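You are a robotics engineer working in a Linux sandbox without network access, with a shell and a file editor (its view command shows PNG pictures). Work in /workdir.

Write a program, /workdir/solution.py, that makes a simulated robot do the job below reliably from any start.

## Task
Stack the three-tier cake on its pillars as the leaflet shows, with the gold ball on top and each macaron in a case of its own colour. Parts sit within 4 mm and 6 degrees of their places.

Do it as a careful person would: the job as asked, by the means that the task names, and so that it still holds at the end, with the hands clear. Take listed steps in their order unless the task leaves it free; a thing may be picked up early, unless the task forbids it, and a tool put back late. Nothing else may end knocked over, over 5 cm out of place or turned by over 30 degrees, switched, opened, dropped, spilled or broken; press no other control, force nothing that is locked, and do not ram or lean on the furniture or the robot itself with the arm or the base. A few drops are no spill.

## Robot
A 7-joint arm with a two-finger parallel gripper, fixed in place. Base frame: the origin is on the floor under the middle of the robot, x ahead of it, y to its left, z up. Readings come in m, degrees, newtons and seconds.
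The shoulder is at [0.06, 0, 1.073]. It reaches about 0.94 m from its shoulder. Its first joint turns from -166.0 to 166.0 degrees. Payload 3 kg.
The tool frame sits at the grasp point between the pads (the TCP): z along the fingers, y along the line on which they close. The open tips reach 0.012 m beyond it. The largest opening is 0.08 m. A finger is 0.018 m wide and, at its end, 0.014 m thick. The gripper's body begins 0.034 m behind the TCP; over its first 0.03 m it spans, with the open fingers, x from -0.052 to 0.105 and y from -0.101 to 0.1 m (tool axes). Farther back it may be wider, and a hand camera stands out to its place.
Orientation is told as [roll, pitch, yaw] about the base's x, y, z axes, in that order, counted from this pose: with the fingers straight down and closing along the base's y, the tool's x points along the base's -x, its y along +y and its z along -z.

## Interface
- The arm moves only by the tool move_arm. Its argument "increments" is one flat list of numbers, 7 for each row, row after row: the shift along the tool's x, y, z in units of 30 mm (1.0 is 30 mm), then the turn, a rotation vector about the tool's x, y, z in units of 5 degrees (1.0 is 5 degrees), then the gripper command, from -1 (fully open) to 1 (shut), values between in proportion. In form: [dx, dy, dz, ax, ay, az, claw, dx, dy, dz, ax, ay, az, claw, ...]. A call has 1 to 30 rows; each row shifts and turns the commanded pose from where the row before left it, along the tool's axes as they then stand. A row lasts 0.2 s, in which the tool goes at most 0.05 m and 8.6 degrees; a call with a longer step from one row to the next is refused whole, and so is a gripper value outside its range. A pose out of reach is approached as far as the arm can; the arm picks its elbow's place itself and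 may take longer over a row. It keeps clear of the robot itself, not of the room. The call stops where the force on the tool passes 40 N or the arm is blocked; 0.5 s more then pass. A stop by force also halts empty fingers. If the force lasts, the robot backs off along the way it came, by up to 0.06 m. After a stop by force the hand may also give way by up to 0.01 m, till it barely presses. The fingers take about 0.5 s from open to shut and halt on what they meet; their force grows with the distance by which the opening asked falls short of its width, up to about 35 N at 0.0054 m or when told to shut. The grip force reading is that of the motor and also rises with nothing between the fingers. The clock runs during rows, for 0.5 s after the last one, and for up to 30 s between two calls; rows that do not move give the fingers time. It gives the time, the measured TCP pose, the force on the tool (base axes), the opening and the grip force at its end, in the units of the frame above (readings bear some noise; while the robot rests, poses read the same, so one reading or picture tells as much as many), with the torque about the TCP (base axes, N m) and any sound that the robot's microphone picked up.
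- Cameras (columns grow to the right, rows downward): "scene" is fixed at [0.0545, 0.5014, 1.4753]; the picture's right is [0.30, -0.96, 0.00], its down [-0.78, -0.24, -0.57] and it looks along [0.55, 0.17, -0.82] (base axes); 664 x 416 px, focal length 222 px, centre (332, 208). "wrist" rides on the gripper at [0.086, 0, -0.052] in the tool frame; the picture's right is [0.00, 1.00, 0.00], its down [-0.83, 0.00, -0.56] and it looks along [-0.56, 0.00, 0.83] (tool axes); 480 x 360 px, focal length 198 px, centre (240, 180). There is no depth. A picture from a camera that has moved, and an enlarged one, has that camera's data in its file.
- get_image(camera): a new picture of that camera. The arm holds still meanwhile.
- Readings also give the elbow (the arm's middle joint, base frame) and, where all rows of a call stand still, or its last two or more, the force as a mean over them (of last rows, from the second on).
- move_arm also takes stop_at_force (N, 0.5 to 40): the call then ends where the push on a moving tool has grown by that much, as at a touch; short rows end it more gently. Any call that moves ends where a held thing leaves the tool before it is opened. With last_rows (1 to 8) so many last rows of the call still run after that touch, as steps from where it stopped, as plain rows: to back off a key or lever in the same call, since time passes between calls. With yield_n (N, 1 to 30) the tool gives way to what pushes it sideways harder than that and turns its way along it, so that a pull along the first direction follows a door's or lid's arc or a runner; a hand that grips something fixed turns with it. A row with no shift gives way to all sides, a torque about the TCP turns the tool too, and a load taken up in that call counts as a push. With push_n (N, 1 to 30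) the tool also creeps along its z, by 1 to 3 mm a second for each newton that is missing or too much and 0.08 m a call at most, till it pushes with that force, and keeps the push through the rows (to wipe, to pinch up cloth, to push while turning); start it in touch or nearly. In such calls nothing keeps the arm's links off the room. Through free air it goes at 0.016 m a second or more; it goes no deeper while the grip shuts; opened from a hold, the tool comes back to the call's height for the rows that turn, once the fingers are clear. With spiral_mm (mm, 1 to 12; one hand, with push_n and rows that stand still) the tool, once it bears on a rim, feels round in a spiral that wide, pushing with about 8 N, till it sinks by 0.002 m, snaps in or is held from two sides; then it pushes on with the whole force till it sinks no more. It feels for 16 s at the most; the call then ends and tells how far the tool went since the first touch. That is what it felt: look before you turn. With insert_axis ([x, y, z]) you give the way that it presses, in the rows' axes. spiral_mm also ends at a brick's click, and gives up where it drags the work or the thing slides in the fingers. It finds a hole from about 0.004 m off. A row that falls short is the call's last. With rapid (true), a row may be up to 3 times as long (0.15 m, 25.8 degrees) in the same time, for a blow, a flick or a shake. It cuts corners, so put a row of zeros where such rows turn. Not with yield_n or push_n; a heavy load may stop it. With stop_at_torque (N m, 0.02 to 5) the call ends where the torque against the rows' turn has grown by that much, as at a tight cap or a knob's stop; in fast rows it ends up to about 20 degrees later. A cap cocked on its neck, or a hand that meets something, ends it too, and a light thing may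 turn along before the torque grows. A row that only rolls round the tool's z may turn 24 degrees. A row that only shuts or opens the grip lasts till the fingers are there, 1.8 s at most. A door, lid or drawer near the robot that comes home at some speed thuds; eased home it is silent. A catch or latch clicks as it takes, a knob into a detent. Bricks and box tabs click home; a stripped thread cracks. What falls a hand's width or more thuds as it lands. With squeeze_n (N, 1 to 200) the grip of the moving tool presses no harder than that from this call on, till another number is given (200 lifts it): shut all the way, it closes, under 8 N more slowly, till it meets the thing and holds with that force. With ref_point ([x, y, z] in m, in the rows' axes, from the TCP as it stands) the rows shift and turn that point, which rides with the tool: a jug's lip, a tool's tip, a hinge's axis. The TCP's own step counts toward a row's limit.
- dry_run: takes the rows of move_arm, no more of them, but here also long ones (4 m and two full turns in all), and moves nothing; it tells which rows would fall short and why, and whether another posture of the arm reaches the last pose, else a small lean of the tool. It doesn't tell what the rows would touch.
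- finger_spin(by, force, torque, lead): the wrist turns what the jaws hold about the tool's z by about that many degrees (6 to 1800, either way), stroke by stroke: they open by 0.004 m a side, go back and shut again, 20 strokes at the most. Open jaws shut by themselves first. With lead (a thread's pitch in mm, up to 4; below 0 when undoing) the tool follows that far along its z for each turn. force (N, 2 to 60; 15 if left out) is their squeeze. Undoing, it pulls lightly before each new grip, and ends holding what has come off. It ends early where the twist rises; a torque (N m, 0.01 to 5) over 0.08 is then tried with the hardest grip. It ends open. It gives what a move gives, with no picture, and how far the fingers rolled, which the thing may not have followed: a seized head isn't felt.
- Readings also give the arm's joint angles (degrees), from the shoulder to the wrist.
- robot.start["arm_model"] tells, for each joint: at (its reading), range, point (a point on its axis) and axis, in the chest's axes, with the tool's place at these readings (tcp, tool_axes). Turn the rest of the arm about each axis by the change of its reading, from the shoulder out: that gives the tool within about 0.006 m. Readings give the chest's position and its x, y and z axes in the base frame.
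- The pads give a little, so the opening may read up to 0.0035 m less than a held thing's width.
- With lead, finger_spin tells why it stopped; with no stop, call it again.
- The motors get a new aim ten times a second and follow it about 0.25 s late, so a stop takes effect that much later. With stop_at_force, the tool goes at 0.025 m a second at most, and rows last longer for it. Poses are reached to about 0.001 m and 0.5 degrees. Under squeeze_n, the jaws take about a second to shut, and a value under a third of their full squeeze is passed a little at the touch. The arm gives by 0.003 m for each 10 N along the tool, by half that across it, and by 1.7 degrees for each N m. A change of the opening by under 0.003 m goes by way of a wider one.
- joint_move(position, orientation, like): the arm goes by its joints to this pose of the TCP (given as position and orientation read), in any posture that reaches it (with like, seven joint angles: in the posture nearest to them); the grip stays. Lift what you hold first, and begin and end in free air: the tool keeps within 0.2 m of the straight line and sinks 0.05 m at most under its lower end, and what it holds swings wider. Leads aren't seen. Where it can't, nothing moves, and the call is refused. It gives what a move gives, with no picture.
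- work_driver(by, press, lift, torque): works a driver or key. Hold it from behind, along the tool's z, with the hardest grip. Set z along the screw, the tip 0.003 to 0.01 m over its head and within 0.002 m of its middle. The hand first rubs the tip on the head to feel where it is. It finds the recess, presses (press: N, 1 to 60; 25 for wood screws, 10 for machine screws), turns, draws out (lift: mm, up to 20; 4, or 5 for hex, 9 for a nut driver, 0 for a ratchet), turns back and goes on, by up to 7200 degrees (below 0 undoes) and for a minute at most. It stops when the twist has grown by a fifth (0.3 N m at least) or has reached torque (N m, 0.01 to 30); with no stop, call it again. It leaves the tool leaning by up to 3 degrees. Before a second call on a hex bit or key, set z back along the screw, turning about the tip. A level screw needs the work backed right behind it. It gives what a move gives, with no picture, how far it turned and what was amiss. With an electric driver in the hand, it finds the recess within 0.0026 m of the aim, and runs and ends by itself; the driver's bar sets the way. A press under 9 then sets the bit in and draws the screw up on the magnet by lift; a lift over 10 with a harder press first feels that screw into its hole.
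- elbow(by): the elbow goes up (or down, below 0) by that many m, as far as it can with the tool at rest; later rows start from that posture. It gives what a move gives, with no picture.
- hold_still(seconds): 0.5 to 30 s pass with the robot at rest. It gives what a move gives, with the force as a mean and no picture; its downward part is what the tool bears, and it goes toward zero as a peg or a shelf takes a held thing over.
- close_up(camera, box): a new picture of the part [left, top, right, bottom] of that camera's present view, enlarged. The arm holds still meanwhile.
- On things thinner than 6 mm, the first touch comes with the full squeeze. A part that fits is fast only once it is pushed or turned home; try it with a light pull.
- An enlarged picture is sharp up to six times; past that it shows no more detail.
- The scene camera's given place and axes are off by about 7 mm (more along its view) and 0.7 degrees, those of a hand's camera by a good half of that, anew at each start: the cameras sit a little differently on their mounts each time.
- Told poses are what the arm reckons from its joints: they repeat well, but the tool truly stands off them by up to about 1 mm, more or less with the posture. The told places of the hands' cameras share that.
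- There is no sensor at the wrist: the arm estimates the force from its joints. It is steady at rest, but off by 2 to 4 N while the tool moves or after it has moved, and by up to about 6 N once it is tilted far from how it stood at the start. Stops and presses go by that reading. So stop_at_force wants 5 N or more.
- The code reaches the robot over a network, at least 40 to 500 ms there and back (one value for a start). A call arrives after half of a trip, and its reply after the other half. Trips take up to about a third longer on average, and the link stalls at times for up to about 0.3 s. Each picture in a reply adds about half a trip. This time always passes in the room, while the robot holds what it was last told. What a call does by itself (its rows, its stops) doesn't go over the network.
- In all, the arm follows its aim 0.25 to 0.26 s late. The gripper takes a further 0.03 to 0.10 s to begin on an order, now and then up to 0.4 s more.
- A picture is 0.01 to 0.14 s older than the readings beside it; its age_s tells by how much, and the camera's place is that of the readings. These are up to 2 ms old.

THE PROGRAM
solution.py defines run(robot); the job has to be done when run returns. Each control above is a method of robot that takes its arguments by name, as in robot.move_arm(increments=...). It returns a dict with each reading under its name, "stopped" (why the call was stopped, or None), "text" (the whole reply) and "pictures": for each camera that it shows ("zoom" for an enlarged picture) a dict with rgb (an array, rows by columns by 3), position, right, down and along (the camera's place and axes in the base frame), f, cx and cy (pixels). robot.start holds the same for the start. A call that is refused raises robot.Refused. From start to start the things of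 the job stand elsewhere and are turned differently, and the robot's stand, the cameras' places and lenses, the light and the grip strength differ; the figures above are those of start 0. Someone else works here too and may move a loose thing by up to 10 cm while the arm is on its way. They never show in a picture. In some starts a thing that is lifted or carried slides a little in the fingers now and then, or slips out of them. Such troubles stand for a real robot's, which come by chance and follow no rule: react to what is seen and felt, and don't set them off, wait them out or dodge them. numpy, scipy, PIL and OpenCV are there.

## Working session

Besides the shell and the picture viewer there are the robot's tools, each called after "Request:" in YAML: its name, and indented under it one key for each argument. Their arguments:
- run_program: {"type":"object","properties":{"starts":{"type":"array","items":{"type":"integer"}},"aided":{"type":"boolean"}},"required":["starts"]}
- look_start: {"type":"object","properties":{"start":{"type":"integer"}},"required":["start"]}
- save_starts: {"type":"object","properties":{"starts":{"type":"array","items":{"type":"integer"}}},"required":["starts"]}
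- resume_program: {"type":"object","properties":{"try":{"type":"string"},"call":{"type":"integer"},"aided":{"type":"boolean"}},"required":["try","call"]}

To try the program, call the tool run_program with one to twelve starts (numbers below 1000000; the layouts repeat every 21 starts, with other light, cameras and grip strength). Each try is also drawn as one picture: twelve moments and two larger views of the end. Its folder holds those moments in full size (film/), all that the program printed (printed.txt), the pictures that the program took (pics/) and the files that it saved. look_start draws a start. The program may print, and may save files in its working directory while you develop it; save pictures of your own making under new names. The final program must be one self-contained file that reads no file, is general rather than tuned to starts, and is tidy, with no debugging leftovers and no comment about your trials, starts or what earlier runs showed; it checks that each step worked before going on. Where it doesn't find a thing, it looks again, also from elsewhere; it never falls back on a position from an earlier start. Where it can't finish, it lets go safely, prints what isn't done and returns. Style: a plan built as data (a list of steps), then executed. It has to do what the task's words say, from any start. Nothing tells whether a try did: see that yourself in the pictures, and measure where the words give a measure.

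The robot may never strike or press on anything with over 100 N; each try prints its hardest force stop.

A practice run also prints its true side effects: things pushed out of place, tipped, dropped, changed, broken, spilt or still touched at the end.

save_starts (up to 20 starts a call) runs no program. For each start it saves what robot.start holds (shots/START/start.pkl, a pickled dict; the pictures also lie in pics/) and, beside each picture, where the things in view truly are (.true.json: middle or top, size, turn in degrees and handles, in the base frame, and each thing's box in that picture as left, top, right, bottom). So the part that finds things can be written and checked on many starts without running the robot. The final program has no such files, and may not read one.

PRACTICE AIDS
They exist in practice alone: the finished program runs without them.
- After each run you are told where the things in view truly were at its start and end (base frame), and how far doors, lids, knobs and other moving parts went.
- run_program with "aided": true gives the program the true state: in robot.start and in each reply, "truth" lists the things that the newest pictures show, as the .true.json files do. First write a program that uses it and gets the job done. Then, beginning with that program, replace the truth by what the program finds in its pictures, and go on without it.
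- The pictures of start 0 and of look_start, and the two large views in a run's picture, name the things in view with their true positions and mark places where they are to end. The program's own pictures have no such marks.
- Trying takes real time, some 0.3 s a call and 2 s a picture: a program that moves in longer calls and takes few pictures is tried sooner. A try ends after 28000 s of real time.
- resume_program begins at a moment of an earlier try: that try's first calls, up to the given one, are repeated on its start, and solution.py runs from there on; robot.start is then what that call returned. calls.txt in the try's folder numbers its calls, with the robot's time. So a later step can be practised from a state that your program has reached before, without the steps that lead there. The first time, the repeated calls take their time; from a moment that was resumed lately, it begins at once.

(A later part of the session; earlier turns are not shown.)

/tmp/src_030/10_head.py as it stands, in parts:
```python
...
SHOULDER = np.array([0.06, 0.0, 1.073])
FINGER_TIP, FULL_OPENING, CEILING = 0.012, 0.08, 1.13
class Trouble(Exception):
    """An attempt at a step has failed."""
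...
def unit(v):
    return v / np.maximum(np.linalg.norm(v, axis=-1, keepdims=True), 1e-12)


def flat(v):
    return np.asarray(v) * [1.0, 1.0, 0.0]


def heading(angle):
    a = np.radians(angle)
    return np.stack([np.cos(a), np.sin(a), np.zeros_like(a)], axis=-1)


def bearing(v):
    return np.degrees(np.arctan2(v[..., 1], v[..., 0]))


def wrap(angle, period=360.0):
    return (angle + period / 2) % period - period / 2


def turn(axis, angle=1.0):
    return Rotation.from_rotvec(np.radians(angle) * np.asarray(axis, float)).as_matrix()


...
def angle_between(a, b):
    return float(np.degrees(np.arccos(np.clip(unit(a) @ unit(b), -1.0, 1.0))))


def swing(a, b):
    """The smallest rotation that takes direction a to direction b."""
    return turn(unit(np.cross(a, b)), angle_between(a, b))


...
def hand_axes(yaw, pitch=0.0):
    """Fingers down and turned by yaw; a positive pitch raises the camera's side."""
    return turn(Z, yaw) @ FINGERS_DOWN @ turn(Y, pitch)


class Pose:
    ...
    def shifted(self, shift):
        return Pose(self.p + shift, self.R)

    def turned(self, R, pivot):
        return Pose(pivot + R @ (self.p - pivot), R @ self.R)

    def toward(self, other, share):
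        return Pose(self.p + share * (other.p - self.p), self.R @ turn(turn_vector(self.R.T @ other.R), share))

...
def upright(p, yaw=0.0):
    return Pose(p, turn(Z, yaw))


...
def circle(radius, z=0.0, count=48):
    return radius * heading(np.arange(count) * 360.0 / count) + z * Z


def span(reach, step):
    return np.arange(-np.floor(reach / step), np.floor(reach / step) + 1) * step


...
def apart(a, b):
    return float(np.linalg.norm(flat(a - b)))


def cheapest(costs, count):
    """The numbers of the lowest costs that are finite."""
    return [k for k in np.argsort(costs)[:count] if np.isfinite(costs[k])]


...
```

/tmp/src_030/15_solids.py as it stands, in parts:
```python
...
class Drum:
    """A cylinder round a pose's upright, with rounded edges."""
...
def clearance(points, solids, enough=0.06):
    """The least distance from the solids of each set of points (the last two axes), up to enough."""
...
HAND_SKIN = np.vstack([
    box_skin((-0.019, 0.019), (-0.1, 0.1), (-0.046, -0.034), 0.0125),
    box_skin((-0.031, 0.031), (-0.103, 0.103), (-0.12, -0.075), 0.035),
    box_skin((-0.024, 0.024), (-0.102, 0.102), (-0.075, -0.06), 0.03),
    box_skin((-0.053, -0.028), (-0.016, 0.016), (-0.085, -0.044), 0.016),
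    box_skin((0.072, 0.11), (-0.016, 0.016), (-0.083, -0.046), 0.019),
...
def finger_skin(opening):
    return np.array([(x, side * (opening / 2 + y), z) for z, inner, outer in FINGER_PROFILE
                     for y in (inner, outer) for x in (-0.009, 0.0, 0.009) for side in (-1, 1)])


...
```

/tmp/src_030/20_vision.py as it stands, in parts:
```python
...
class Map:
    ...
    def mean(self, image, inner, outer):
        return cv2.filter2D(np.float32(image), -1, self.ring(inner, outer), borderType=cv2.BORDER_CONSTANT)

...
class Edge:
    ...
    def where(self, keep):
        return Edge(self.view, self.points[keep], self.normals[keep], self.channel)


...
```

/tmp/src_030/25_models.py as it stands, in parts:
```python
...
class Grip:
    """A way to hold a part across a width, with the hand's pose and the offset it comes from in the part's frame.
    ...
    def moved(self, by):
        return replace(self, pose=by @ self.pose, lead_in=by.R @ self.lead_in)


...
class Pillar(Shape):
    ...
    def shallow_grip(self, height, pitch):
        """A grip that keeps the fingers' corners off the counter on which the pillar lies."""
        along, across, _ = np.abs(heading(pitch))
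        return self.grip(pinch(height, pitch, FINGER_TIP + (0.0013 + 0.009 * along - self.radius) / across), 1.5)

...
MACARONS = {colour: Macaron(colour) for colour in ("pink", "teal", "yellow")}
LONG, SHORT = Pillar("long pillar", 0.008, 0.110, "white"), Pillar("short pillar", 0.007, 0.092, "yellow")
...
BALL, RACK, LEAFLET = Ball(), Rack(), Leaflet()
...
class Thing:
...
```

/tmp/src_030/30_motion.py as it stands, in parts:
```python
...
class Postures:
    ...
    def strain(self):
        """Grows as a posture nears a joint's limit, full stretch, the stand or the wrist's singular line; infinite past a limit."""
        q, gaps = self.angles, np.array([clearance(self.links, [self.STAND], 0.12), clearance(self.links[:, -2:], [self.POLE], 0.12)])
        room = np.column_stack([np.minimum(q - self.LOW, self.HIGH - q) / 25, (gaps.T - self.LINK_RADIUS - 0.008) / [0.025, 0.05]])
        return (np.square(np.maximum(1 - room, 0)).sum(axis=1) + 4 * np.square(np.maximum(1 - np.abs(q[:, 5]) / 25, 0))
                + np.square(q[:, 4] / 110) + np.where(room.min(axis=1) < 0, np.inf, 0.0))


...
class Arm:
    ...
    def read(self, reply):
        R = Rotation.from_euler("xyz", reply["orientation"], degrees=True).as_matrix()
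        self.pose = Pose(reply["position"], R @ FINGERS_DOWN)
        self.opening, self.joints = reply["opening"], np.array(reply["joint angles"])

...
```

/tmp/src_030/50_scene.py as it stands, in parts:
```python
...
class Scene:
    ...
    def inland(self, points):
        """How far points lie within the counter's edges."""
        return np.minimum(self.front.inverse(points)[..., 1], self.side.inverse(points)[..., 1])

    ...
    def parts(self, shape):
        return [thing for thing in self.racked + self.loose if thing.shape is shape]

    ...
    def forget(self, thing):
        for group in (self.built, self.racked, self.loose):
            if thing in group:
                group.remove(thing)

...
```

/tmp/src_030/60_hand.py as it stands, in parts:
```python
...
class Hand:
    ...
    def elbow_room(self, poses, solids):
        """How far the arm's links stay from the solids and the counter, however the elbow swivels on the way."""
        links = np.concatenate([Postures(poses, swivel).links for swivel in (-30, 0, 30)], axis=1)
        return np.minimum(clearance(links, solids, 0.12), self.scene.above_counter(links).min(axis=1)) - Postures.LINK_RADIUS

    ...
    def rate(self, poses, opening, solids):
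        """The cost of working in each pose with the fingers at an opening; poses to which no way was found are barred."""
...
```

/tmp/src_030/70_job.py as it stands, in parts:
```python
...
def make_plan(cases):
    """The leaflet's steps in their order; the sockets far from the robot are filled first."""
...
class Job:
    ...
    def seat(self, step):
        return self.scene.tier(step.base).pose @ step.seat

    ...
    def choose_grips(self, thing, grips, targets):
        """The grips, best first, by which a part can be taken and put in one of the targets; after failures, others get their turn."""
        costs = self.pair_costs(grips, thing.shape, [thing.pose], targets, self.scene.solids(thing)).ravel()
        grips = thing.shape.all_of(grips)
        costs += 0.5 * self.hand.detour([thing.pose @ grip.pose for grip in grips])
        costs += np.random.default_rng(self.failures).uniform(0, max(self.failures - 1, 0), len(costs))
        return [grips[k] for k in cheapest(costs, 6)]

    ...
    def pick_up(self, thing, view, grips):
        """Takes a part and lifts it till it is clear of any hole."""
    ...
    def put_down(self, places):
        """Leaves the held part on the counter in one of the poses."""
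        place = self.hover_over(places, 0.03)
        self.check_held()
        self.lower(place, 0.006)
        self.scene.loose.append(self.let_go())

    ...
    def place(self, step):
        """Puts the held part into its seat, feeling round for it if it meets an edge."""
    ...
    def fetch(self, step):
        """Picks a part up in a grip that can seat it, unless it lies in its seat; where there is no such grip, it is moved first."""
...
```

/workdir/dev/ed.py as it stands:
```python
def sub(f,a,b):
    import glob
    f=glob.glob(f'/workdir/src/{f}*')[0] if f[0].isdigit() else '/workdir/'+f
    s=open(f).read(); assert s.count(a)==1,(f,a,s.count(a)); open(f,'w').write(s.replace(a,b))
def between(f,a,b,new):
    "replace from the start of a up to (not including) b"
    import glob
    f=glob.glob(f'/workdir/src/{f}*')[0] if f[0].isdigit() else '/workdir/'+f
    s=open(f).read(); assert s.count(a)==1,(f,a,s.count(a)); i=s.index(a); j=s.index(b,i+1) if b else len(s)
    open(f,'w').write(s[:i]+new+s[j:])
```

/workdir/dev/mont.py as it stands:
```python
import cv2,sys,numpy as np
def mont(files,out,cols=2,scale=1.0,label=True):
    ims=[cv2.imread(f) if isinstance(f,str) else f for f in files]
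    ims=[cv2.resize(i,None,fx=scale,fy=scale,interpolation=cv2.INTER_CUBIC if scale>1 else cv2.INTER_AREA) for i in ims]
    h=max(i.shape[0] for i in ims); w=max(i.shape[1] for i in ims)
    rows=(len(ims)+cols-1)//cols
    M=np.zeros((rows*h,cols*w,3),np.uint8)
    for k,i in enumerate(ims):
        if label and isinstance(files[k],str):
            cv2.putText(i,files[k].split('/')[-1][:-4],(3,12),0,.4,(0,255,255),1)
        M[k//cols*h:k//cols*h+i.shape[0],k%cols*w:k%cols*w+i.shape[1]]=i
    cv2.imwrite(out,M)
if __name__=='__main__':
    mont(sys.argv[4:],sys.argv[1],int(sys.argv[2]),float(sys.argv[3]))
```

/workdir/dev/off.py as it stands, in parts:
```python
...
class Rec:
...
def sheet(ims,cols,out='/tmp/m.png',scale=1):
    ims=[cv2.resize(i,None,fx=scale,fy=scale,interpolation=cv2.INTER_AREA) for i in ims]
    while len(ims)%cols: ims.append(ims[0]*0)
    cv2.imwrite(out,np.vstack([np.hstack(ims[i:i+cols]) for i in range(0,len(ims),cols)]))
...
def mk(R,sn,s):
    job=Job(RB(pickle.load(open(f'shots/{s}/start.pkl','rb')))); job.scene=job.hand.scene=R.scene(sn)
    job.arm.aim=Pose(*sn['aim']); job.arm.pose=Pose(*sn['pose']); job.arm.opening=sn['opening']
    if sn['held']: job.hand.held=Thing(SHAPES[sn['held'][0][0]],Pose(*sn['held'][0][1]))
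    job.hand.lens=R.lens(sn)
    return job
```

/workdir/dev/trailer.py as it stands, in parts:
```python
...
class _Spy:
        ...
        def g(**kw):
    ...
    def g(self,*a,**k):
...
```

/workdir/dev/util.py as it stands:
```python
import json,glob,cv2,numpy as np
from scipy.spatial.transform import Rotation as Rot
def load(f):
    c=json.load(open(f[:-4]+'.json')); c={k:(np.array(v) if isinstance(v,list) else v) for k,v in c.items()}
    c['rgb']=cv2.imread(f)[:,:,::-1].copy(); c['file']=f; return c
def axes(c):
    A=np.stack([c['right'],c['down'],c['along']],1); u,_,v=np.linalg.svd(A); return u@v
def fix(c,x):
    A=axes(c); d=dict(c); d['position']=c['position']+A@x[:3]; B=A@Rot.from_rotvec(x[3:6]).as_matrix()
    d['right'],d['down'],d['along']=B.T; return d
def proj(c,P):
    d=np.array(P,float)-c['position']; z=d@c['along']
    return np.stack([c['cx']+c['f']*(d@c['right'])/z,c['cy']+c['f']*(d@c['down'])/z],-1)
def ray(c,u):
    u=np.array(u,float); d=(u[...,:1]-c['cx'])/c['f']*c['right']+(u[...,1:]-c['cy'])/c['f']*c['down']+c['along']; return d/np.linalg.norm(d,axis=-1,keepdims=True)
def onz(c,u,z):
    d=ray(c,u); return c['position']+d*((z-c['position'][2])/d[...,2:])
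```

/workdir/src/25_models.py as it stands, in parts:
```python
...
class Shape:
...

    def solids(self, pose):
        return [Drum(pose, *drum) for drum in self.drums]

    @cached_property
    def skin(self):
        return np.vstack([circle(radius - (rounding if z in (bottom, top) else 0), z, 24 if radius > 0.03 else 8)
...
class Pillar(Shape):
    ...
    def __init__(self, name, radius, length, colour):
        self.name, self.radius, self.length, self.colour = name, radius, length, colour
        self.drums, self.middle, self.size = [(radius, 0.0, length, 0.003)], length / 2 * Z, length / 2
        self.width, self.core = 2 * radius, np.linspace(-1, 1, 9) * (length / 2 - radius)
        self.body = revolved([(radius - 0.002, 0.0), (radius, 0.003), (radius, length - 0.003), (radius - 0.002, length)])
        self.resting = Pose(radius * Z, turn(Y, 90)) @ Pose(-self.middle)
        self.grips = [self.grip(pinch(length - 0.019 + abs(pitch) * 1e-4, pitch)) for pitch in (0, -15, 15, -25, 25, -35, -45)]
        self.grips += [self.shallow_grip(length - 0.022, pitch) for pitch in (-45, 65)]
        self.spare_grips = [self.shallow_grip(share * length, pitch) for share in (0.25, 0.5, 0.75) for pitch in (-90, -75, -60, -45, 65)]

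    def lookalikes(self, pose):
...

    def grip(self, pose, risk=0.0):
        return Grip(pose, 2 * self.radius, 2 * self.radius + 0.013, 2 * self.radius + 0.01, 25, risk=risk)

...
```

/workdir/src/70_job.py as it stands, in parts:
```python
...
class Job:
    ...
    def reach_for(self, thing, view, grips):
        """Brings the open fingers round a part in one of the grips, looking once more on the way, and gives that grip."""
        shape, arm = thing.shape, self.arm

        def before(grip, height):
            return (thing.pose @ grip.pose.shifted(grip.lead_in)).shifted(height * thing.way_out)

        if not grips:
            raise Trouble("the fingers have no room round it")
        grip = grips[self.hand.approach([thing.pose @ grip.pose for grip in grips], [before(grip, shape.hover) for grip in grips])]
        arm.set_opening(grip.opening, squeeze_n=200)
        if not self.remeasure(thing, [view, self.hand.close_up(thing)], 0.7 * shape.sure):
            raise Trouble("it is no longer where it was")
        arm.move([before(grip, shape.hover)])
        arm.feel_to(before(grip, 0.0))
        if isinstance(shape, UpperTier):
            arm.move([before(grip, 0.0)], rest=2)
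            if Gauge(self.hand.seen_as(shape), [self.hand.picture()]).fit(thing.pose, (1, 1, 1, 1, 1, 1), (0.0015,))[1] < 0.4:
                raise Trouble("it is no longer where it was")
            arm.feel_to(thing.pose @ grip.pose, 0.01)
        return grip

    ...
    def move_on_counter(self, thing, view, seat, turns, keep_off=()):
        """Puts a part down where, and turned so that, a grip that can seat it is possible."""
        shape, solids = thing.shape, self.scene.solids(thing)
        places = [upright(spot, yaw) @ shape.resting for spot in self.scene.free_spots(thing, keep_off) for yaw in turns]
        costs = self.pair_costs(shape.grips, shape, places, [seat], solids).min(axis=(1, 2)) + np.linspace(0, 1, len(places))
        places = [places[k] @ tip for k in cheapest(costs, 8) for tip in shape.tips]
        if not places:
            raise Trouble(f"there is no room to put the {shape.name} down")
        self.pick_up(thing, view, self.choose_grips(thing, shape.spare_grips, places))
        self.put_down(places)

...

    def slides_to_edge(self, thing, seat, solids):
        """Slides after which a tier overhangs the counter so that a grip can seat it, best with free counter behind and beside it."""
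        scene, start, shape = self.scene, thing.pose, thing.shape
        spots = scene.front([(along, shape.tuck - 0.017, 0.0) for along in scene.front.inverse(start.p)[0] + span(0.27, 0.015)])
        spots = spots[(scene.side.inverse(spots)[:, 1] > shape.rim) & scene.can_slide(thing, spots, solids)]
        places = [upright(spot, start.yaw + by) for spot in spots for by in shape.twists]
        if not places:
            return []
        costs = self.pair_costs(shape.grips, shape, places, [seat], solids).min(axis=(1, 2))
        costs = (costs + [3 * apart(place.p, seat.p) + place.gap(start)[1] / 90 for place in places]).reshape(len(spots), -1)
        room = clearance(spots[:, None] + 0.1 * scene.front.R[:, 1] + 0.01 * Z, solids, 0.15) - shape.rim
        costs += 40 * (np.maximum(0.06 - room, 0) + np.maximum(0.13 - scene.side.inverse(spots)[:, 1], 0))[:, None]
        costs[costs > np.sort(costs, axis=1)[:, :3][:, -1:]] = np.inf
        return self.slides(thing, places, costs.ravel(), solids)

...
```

View /tmp/m.png

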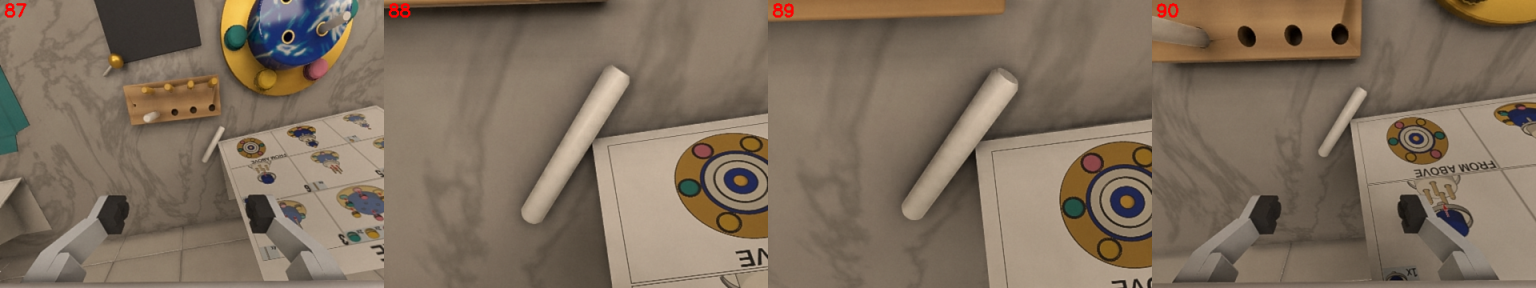

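```bash
cd /workdir; ls -t dev | head -40; cat dev/x_drop*.py 2>/dev/null | head -60; cat /tmp/plan2.txt | grep -c ok; sed -n 1,400p src/20_vision.py | grep -n "def \|^class "
```

```text
t_case.py
a_pole.py
x_pole.py
x_carry.py
t_plan2.py
v.py
t_plan3.py
t_ballheld.py
t_stick.py
t_stray.py
t_note.py
t_tint.py
trailer.py
x_tiers.py
x_stand.py
t_plan.py
t_brink.py
t_held.py
balldata.py
sidedata.py
t_grips.py
off.py
v_stray.py
drops.py
droppose.pkl
x_cam.py
x_drop.py
x_elbow.py
ed.py
stats.py
build.sh
t_cal.py
cals.pkl
collect.py
base.py
dims2.py
dims.py
ba.py
util.py
mont.py

# ======== dev: drop experiment ========
def _dropping(job, share):
    arm=job.arm; follow=arm.follow
    def f(path,speed=0.18,rest=0,**o):
        poses=arm.paced(path,speed); k=max(1,int(share*len(poses))); poses+=[poses[-1]]*3
        for a in range(0,k,25):
            ch=poses[a:min(a+25,k)]; rows=arm.rows(ch); arm.aim=ch[-1]
            if a+25>=k:
                arm.claw=float(np.clip(1-2*(arm.opening+.005)/FULL_OPENING,-1,1)); ch=poses[k:k+3]; rows+=arm.rows(ch); arm.aim=ch[-1]
            arm.read(job.robot.move_arm(increments=rows))
        arm.follow=follow
        raise Slipped('dev drop')
    arm.follow=f
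def _run(robot):
    job=Job(robot); plan=make_plan(job.survey()); sc=job.scene
    rng=np.random.default_rng(int(abs(sc.cake.p[0])*1e5)); seen=[]
    order=[plan[0],plan[1],plan[2],*plan[6:10],*plan[11:15],plan[16],plan[15]]
    for step in order:
        shape=step.shape; _log('==',step.label)
        try:
            seat=sc.cake@step.seat if step.base is BOTTOM else sc.cake@Pose((.11 if step.base is MIDDLE else .2)*Z)@step.seat
            thing,view=job.locate(shape)
            grips=job.choose_grips(thing,shape.grips,[seat]) or job.choose_grips(thing,shape.spare_grips,[thing.pose])
            job.pick_up(thing,view,grips)
            share=rng.uniform(.1,1) if rng.random()<.6 else rng.uniform(.1,.35)
            _dropping(job,share); job.hover_over([seat],step.depth+shape.headroom)
        except Slipped as e:
            at=job.hand.load.middle; job.recover(e)
        except Trouble as e:
            job.arm.__dict__.pop('follow',None); job.recover(e)
            if job.hand.held: return
            continue
        nm=shape.name.replace('gold ','chocolate '); rec=dict(name='drop',shape=shape.name,at=at,pick=_p(thing.pose),seat=_p(seat),wide=[],near=[],zoom=[],before=_snap(job.hand),earlier=list(seen)); found=[]
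        def scan():
            known=[t.middle for t in sc.parts(shape)]+[c for n,c in seen if n==nm]
            found.extend(t for t in _S['now'] if t['name']==nm and all(np.linalg.norm(t['centre']-k)>.015 for k in known))
        try:
            for off in (0,-.15,.15):
                rec['wide'].append(job.view_from_above(at+off*np.cross(Z,heading(azimuth(at))),.42).n); scan()
                for box in ([0,0,240,180],[240,0,480,180],[0,180,240,360],[240,180,480,360]):
                    if not found: robot.close_up(camera='wrist',box=box); scan()
            if found:
                t=rec['true']=found[-1]; c=np.array(t['centre']); seen.append((nm,c))
                dummy=Thing(MACARONS['pink'],Pose(c-.012*Z)); last=None
                for slant in (18.,35.):
                    job.hand.look_at(dummy,.16+shape.size,slant,last); v=job.hand.picture(); last=v.pose.p; rec['near'].append(v.n)
                    rec['zoom'].append(job.hand.close_up(*[Thing(dummy.shape,dummy.pose.shifted(s)) for s in circle(shape.size*.8,0,6)]).n)
                if t['tilt']<20 or t['tilt']>160: sc.fixtures.append(Drum(Pose(c),.02,-.055,.055))
        except Trouble as e: _log('look',e)
        _REC['items'].append(rec)
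        C=upright(sc.cake.p,-45).inverse
        _log('DROP',shape.name,f'share {share:.2f} at',C(at)*1e3,'->',(C(found[-1]['centre'])*1e3,found[-1]['tilt']) if found else None)
119
9:def slid_image(image, offset, border=cv2.BORDER_CONSTANT):
15:class Lens:
18:    def __init__(self, white):
22:class View:
23:    def __init__(self, picture, lens, opening=None):
32:    def pose(self):
36:    def tool(self):
39:    def project(self, points):
43:    def ray(self, pixels):
47:    def pixel_size(self, point):
50:    def channel(self, name):
55:    def work_out(self, name):
76:    def standing_out(self, width, slim):
84:    def clear_of_hand(self):
95:    def sample(self, name, pixels, border=cv2.BORDER_REPLICATE):
100:    def shows(self, pixels):
104:class Map:
107:    def __init__(self, centre, half, step):
112:    def draw(self, view, channel):
117:    def ring(self, inner, outer):
124:    def mean(self, image, inner, outer):
127:    def bar(self, image, yaw, length, width):
134:    def peaks(self, scores, least, spacing, most):
145:class Edge:
152:    def where(self, keep):
156:def revolved(profile, count=60):
160:def outline_edge(view, pose, body, channel, count=90):
172:def circle_edge(view, pose, centre, radius, channel, falls=1, count=48):
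182:def step_across(edge, pixels, gap):
188:def trace(edge, pose, reach):
209:def misses(pose, traces):
216:class Gauge:
222:    def __init__(self, shape, views, solids=(), frame=np.eye(3), pivot=None):
226:    def changed(self, pose, change):
229:    def edges(self, pose):
236:    def contrast(self, pose, gap=0.0015):
240:    def tint(self, pose):
249:    def placings(self, pose, points, changes):
255:    def best(self, guess, changes, gap):
265:    def search(self, guess, ranges, gap):
268:    def hunt(self, guess, spread, gaps=(0.003, 0.002, 0.0012), trials=2000):
275:    def fit(self, guess, spread, reaches=(0.003, 0.0015, 0.0008), start=np.zeros(6)):
280:        def pose_of(values):
291:            def residuals(values):
```

```bash
cd /workdir; python3 - <<'EOF'
exec(open('/workdir/dev/ed.py').read())
sub('25','''    def solids(self, pose):
        return [Drum(pose, *drum) for drum in self.drums]

    @cached_property
    def skin(self):''','''    def backs(self, pose, way):
        """Where a finger may meet the part to push it one way, and the directions that it faces there."""
        return [(pose(self.middle) - self.width / 2 * way, way)]

    def sliding_grips(self, start, place, outward):
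        """The shut fingers behind the part, upright or leaning."""
        grips, backs = [], self.backs(start, unit(place.p - start.p))
        for (point, facing), side, pitch in itertools.product(backs, range(0, 360, 90), (0, -12, -24, 15, 30, 45, 60)):
            axes = hand_axes(bearing(facing) + side, pitch)
            tips = finger_skin(0.0)[:24] @ axes.T
            centre = flat(tips.mean(axis=0))
            front = centre + ((tips - centre) @ facing).max() * facing + (tips[:, 2].min() + 0.005) * Z
            grips.append(Grip(Pose(point - front, axes), 0.0, 0.0, 0.0, 0, -0.004 * facing).moved(start.inverse))
        return [grip for grip in grips if clearance(grip.pose.shifted(grip.lead_in)(finger_skin(0.0)), self.solids(Pose())) > 0.002]

    def solids(self, pose):
        return [Drum(pose, *drum) for drum in self.drums]

    @cached_property
    def skin(self):''')
sub('25','''        self.spare_grips = [self.shallow_grip(share * length, pitch) for share in (0.25, 0.5, 0.75) for pitch in (-90, -75, -60, -45, 65)]
''','''        self.spare_grips = [self.shallow_grip(share * length, pitch) for share in (0.1, 0.25, 0.5, 0.75, 0.9)
                            for pitch in (-90, -75, -60, -45, 75, 65, 55)]
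''')
sub('25','''    def grip(self, pose, risk=0.0):
        return Grip(pose, 2 * self.radius,''','''    def backs(self, pose, way):
        """A lying pillar is pushed at its end, with the finger set off from any wall beside it, or on its side."""
        along = np.sign(pose.axis @ way) * pose.axis
        across = unit(np.cross(Z, along))
        if way @ along > 0.85:
            return [(pose(self.middle) - self.length / 2 * along + aside * across, unit(flat(along))) for aside in span(0.01, 0.0045)]
        across *= np.sign(way @ across)
        return [(pose(share * self.length * Z) - self.radius * across, across) for share in (0.5, 0.2, 0.8) if way @ across > 0.85]

    def grip(self, pose, risk=0.0):
        return Grip(pose, 2 * self.radius,''')
between('70','''        self.pick_up(thing, view, self.choose_grips(thing, shape.spare_grips, places))''','''    def slides_to_edge''','''        if grips := self.choose_grips(thing, shape.spare_grips, places):
            self.pick_up(thing, view, grips)
            self.put_down(places)
        else:
            self.shove(thing, view)

    def shove(self, thing, view):
        """Pushes a part that the fingers can't get round toward the open counter."""
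        scene, solids, shape = self.scene, self.scene.solids(thing), thing.shape
        shifts = np.vstack([circle(length, 0.0, 36) for length in (0.02, 0.04, 0.07)])
        room = clearance(thing.pose(shape.skin) + np.linspace(0, shifts, 8, axis=1)[:, :, None], solids)
        free = (room.min(axis=1) > min(room[0, 0], 0.004) - 0.002) & (scene.inland(thing.middle + shifts) > min(scene.inland(thing.middle), 0.1))
        openness = clearance(thing.pose(shape.middle + np.outer(shape.core, Z))[:, None] + shifts[:, None, None], solids, 0.1).mean(axis=1)
        costs = np.where(free, 10 * np.linalg.norm(thing.middle + shifts - SHOULDER, axis=1) - 150 * openness, np.inf)
        plans = [] if thing.may_stand_in_hole else self.slides(thing, [thing.pose.shifted(shift) for shift in shifts], costs, solids)
        if not plans:
            raise Trouble("the fingers have no room round it")
        self.push(thing, view, *plans[0])

    def slides(self, thing, places, costs, solids):
        """Pairs of a place and the best grip that slides a part there past the solids, the best first."""
        plans, totals = [], []
        for k in cheapest(costs, 60):
            stages = [thing.pose.toward(places[k], share) for share in np.linspace(0, 1, 7)]
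            if grips := thing.shape.sliding_grips(thing.pose, places[k], -self.scene.front.R[:, 1]):
                hands = [thing.pose @ grip.pose.shifted(grip.lead_in) for grip in grips] + [stage @ grip.pose for stage in stages for grip in grips]
                efforts = self.hand.rate(hands, grips[0].opening, solids).reshape(-1, len(grips)).max(axis=0) + [grip.risk for grip in grips]
                plans += [(places[k], grips[best]) for best in cheapest(efforts, 1)]
                totals += [costs[k] + efforts[best] for best in cheapest(efforts, 1)]
        return [plans[k] for k in np.argsort(totals)]

''')
sub('70','''        if not grips:
            raise Trouble("the fingers have no room round it")
        grip = grips[self.hand.approach''','''        grip = grips[self.hand.approach''')
EOF
cat > dev/t_shove.py <<'EOF'
exec(open('/workdir/dev/off.py').read())
import multiprocessing as mp
np.set_printoptions(precision=0,suppress=True)
RUNS=sorted(glob.glob('runs/030*'))
def setup(c):
    rng=np.random.default_rng(c); d=RUNS[c%len(RUNS)]
    R=Rec(d); sn=[i for i in R.items if i['name']=='survey'][0]['after']; job=mk(R,sn,0); sc=job.scene; cake=sc.cake
    plan=make_plan(sc.cases); shape=[LONG,SHORT,LONG,MACARONS['pink'],BALL][c%5]
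    k={LONG:6+rng.integers(4),SHORT:11+rng.integers(4),BALL:16}.get(shape) or [i for i,p in enumerate(plan) if p.shape is shape][rng.integers(2)]
    for p in plan[:k]:
        sc.forget(sc.parts(p.shape)[0]) if sc.parts(p.shape) else None; sc.built.append(Thing(p.shape,job.seat(p)))
    for t in sc.parts(shape)[:1]: sc.forget(t)
    solids=sc.solids()
    while True:
        p=sc.front([rng.uniform(-.3,.45),rng.uniform(.05,.45),0]); pose=upright(p,rng.uniform(0,360))@shape.resting
        if clearance(pose(shape.skin),solids)<.005 or apart(p,SHOULDER)>.8: continue
        way=heading(rng.uniform(0,360)) if len(shape.core)==1 else np.cross(Z,pose.axis)
        ok=False
        for _ in range(300):
            pose=pose.shifted(.001*way)
            if sc.inland(pose.p)<.03 or apart(pose.p,SHOULDER)>.84: break
            if clearance(pose(shape.skin),solids)<.001: ok=True; break
        if not ok: continue
        if len(shape.core)>1 and rng.random()<.7:
            for _ in range(150):
                n=[q for q in (pose.shifted(.0007*way).turned(turn(Z,a),pose(shape.middle)) for a in (0,1,-1)) if clearance(q(np.outer(np.linspace(0.004,shape.length-.004,30),Z)),solids)>shape.radius+.0003]
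                if not n: break
                pose=n[0]
        if clearance(pose(shape.skin),solids)<.003 and sc.inland(pose.p)>.03: break
    th=Thing(shape,pose); sc.loose.append(th)
    return job,th,plan[k]
def one(c):
    job,th,step=setup(c); sc=job.scene; F=sc.front.inverse; shape=th.shape; solids=sc.solids(th)
    near=min(sc.built+sc.racked+[t for t in sc.loose if t is not th],key=lambda t:clearance(th.pose(shape.skin),t.solids))
    near='leaflet' if clearance(th.pose(shape.skin),sc.fixtures)<.004 else near.shape.name
    out=[f'{c} {shape.name} at {F(th.middle)[:2]*1e3} dir {wrap(bearing(th.pose.axis)+45,180):.0f} by {near}:']
    job.locate=lambda sh:(th,None)
    def pk(t,v,g): out.append('grip')
    def pd(pl): th.pose=pl[0]; out.append('relay')
    def push(t,v,pl,g):
        sh=pl.p-t.pose.p; hand=t.pose@g.pose
        if len(shape.core)>1:
            z=np.clip(g.pose(FINGER_TIP*Z)[2],0,shape.length)
            if abs(z/shape.length-.5)<.15: t.pose=pl; kind='mid'
            else:
                a=t.pose(z*Z); far=t.pose((0 if z>shape.length/2 else shape.length)*Z); ax=unit(far-a); L=np.linalg.norm(far-a); na=a+sh
                lat=sh-(sh@ax)*ax; nf=a+ax*((sh@ax)+np.sqrt(max(L*L-lat@lat,0)))
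                t.pose=t.pose.shifted(sh).turned(swing(ax,nf-na),na); kind='end' if abs(unit(sh)@ax)>.8 else 'side'
        else: t.pose=pl; kind=''
        out.append(f'shove {kind} {sc.front.R.T@sh*1e3} lean {angle_between(hand.axis,-Z):.0f}')
    job.pick_up=pk; job.put_down=pd; job.push=push; t=time.process_time()
    try: job.fetch(step); res='ok '
    except Trouble as e: out.append('TROUBLE '+str(e)); res='BAD'
    return res+' '+' '.join(out)+f' [{time.process_time()-t:.0f}s]'
if __name__=='__main__':
    with mp.Pool(2) as p:
        for r in p.imap_unordered(one,[int(a) for a in sys.argv[1:]]): print(r,flush=True)
EOF
OMP_NUM_THREADS=1 timeout 400 python3 dev/t_shove.py $(seq 0 79) | cut -c1-250
```

```text
ok  1 short pillar at [339. 256.] dir 27 by rack: grip relay grip [2s]
ok  2 long pillar at [118. 328.] dir -67 by bottom tier: grip relay grip [2s]
ok  3 pink macaron at [249. 186.] dir 45 by teal macaron: grip [0s]
ok  4 gold ball at [-129.  406.] dir 61 by leaflet: grip relay grip [2s]
ok  5 long pillar at [350. 160.] dir 7 by gold ball: grip [0s]
ok  0 long pillar at [334. 245.] dir -6 by rack: shove end [-63. -29.   0.] lean 12 shove end [-70.  -6.   0.] lean 30 grip relay grip [13s]
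ok  7 long pillar at [427. 133.] dir -77 by gold ball: grip [0s]
ok  8 pink macaron at [-235.  255.] dir 45 by middle tier: grip [0s]
ok  9 gold ball at [-164.  123.] dir -16 by bottom tier: grip relay grip [2s]
ok  10 long pillar at [389. 203.] dir -8 by rack: grip [0s]
ok  11 short pillar at [-285.   80.] dir -11 by top tier: grip [0s]
BAD 12 long pillar at [-198.  398.] dir 26 by leaflet: TROUBLE the fingers have no room round it [4s]
ok  13 pink macaron at [-227.  316.] dir 45 by middle tier: grip [0s]
ok  6 short pillar at [-226.  377.] dir -9 by leaflet: shove end [ 57. -40.   0.] lean 45 shove side [-10. -39.   0.] lean 12 grip [15s]
ok  15 long pillar at [270. 211.] dir 61 by rack: grip [0s]
ok  16 short pillar at [167. 170.] dir -0 by bottom tier: grip [0s]
ok  14 gold ball at [211. 222.] dir -41 by rack: grip relay grip [1s]
ok  18 pink macaron at [170. 234.] dir 45 by bottom tier: grip [0s]
ok  19 gold ball at [214. 237.] dir 67 by rack: grip relay grip [1s]
ok  20 long pillar at [165. 128.] dir -26 by bottom tier: grip [0s]
ok  21 short pillar at [-220.  393.] dir 42 by leaflet: grip [0s]
ok  22 long pillar at [-129.   89.] dir -80 by bottom tier: grip [0s]
ok  23 pink macaron at [-157.   89.] dir 45 by bottom tier: grip [0s]
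BAD 17 long pillar at [230. 517.] dir 58 by leaflet: TROUBLE the fingers have no room round it [3s]
ok  25 long pillar at [-302.   95.] dir -3 by top tier: grip [0s]
ok  24 gold ball at [-148.  204.] dir -20 by bottom tier: grip relay grip [2s]
ok  27 long pillar at [308. 230.] dir -31 by rack: grip [0s]
ok  28 pink macaron at [117. 109.] dir 45 by bottom tier: grip [0s]
ok  29 gold ball at [361. 234.] dir 55 by rack: grip relay grip [1s]
ok  30 long pillar at [277. 366.] dir -17 by rack: grip [0s]
ok  31 short pillar at [-187.  231.] dir 35 by bottom tier: grip [0s]
ok  32 long pillar at [144. 220.] dir 69 by bottom tier: grip relay grip [1s]
ok  33 pink macaron at [146. 175.] dir 45 by bottom tier: grip [0s]
ok  34 gold ball at [235. 328.] dir 9 by rack: grip relay grip [1s]
ok  35 long pillar at [ 36. 440.] dir 26 by leaflet: shove end [70. -6.  0.] lean 0 grip [5s]
ok  26 short pillar at [-106.   88.] dir -58 by bottom tier: shove end [-57.  40.   0.] lean 15 shove end [-50.  49.   0.] lean 15 grip [16s]
ok  37 long pillar at [-341.  133.] dir 84 by top tier: grip relay grip [1s]
ok  38 pink macaron at [-262.  342.] dir 45 by middle tier: grip relay grip [12s]
BAD 39 gold ball at [106. 403.] dir -81 by leaflet: TROUBLE the fingers have no room round it [2s]
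BAD 40 long pillar at [149. 458.] dir 66 by leaflet: shove end [33. 23.  0.] lean 12 TROUBLE the fingers have no room round it [8s]
ok  41 short pillar at [319. 238.] dir -17 by rack: shove end [-70.  -6.   0.] lean 0 grip relay grip [4s]
ok  42 long pillar at [-155.  351.] dir -47 by leaflet: grip relay grip [1s]
ok  43 pink macaron at [-216.  326.] dir 45 by middle tier: grip [0s]
ok  44 gold ball at [238. 264.] dir 62 by rack: grip relay grip [1s]
ok  45 long pillar at [117. 405.] dir -23 by rack: grip relay grip [1s]
ok  46 short pillar at [-151.  157.] dir 89 by bottom tier: shove end [-17. -36.   0.] lean 30 grip [6s]
ok  47 long pillar at [395. 163.] dir -63 by gold ball: grip [0s]
ok  48 pink macaron at [305. 238.] dir 45 by rack: grip relay grip [13s]
ok  49 gold ball at [-264.  400.] dir 7 by leaflet: grip relay grip [2s]
BAD 50 long pillar at [-252.  360.] dir 68 by leaflet: TROUBLE the fingers have no room round it [2s]
ok  51 short pillar at [337. 239.] dir -25 by rack: grip [0s]
BAD 52 long pillar at [-298.  219.] dir 58 by middle tier: TROUBLE the fingers have no room round it [3s]
BAD 36 short pillar at [  8. 356.] dir 9 by bottom tier: shove end [-68.  18.   0.] lean 15 shove end [12. 16.  0.] lean 15 shove end [16. 11.  0.] lean 15 shove end [19.  5.  0.] lean 15 shove end [20.  2.  0.] lean 15 shove end [70. -6.  0.] lean 1
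ok  53 pink macaron at [218. 472.] dir 45 by leaflet: grip relay grip [9s]
ok  54 gold ball at [-238.  335.] dir -75 by leaflet: grip relay grip [2s]
BAD 56 short pillar at [-279.  398.] dir 1 by leaflet: shove end [ 63. -29.   0.] lean 24 shove end [20. -2.  0.] lean 12 shove end [20. -2.  0.] lean 12 TROUBLE the fingers have no room round it [14s]
ok  55 long pillar at [129. 279.] dir -71 by bottom tier: shove end [ 40. -57.   0.] lean 0 shove end [-6. 70.  0.] lean 0 grip [15s]
ok  58 pink macaron at [-240.  108.] dir 45 by top tier: grip [0s]
ok  59 gold ball at [273. 212.] dir 1 by rack: shove  [70. -6.  0.] lean 0 grip relay grip [3s]
ok  60 long pillar at [424. 153.] dir -20 by gold ball: grip relay grip [1s]
ok  61 short pillar at [-177.  147.] dir -65 by bottom tier: shove end [-57.  40.   0.] lean 30 grip [6s]
ok  62 long pillar at [258. 357.] dir -31 by rack: grip relay grip [1s]
ok  63 pink macaron at [ 96. 396.] dir 45 by leaflet: grip [0s]
ok  57 long pillar at [ 42. 345.] dir -12 by bottom tier: shove end [68. 18.  0.] lean 15 shove side [ 2. 20.  0.] lean 0 grip relay grip [21s]
ok  65 long pillar at [-173.  257.] dir 27 by bottom tier: grip relay grip [1s]
ok  66 short pillar at [-177.  128.] dir 34 by bottom tier: grip relay grip [1s]
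BAD 64 gold ball at [ 66. 332.] dir -68 by bottom tier: shove  [-14.  14.   0.] lean 24 shove  [-23.  33.   0.] lean 24 TROUBLE the fingers have no room round it [11s]
ok  68 pink macaron at [-246.  386.] dir 45 by leaflet: grip [0s]
ok  67 long pillar at [-124.   77.] dir -21 by bottom tier: grip relay grip [1s]
ok  69 gold ball at [ 35. 351.] dir -50 by bottom tier: grip relay grip [2s]
ok  70 long pillar at [240. 184.] dir 32 by rack: grip relay grip [1s]
ok  72 long pillar at [447. 103.] dir 71 by gold ball: grip [0s]
ok  73 pink macaron at [-151.   83.] dir 45 by bottom tier: grip [0s]
ok  71 short pillar at [141. 357.] dir -86 by rack: grip relay grip [1s]
ok  74 gold ball at [139. 291.] dir -35 by bottom tier: grip relay grip [1s]
BAD 75 long pillar at [319. 370.] dir 9 by rack: TROUBLE the fingers have no room round it [3s]
BAD 77 long pillar at [227. 247.] dir 1 by rack: TROUBLE the fingers have no room round it [4s]
ok  78 pink macaron at [ 76. 350.] dir 45 by bottom tier: grip [0s]
ok  79 gold ball at [-167.  176.] dir 28 by bottom tier: grip relay grip [1s]
ok  76 short pillar at [-14. 354.] dir -7 by bottom tier: shove end [-63.  30.   0.] lean 15 grip [8s]
```

```bash
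cd /workdir; cat > dev/v_shove.py <<'EOF'
exec(open('/workdir/dev/t_shove.py').read().split("if __name__")[0])
ims=[]
for c in map(int,sys.argv[1:]):
    job,th,step=setup(c); sc=job.scene; F=sc.front.inverse; solids=sc.solids(th); m=F(th.middle)
    xs,ys=np.meshgrid(span(.2,.001),-span(.2,.001)); im=np.full(xs.shape+(3,),255,np.uint8)
    for z,col in ((.006,200),(.025,160),(.06,110),(.1,60)):
        P=sc.front(np.stack([xs+m[0],ys+m[1],0*xs+z],-1)); im[clearance(P[...,None,:],solids)<0]=col
    P=sc.front(np.stack([xs+m[0],ys+m[1],0*xs+m[2]],-1)); im[clearance(P[...,None,:],th.solids)<0]=(0,0,255)
    cv2.putText(im,f'{c} r{apart(th.middle,SHOULDER):.2f}',(5,20),0,.6,(255,0,0),2); ims.append(im)
    shape=th.shape; shifts = np.vstack([circle(length, 0.0, 36) for length in (0.02, 0.04, 0.07)])
    room = clearance(th.pose(shape.skin) + np.linspace(0, shifts, 8, axis=1)[:, :, None], solids)
    free = (room.min(axis=1) > min(room[0, 0], 0.004) - 0.002); h=job.hand; n=np.zeros(5,int); best=-1
    for s in shifts[free]:
        for g in shape.sliding_grips(th.pose,th.pose.shifted(s),None):
            H=[th.pose@g.pose.shifted(g.lead_in)]+[(th.pose@g.pose).shifted(s*k) for k in (0,.5,1)]
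            ok=[True,np.isfinite(h.strain(H)).all(),h.room(H,finger_skin(0),solids,-.001).min()>.001,h.room(H,HAND_SKIN,solids).min()>.003,h.elbow_room(H,solids).min()>.005]
            n+=np.cumprod(ok)
    print(c,'free',free.sum(),n)
sheet(ims,4)
EOF
OMP_NUM_THREADS=1 python3 dev/v_shove.py 12 39 50 52 56 75 77 36
```

```text
12 free 46 [3504 2555  221    0    0]
39 free 49 [1274  681   96   18    0]
50 free 20 [1406  394  141    0    0]
52 free 45 [3618 2825   64    0    0]
56 free 57 [4230 1108  276  165  123]
75 free 56 [3932 1845  143    0    0]
77 free 42 [2948 2564  114    0    0]
36 free 52 [3825 3087 1087   51   29]
```

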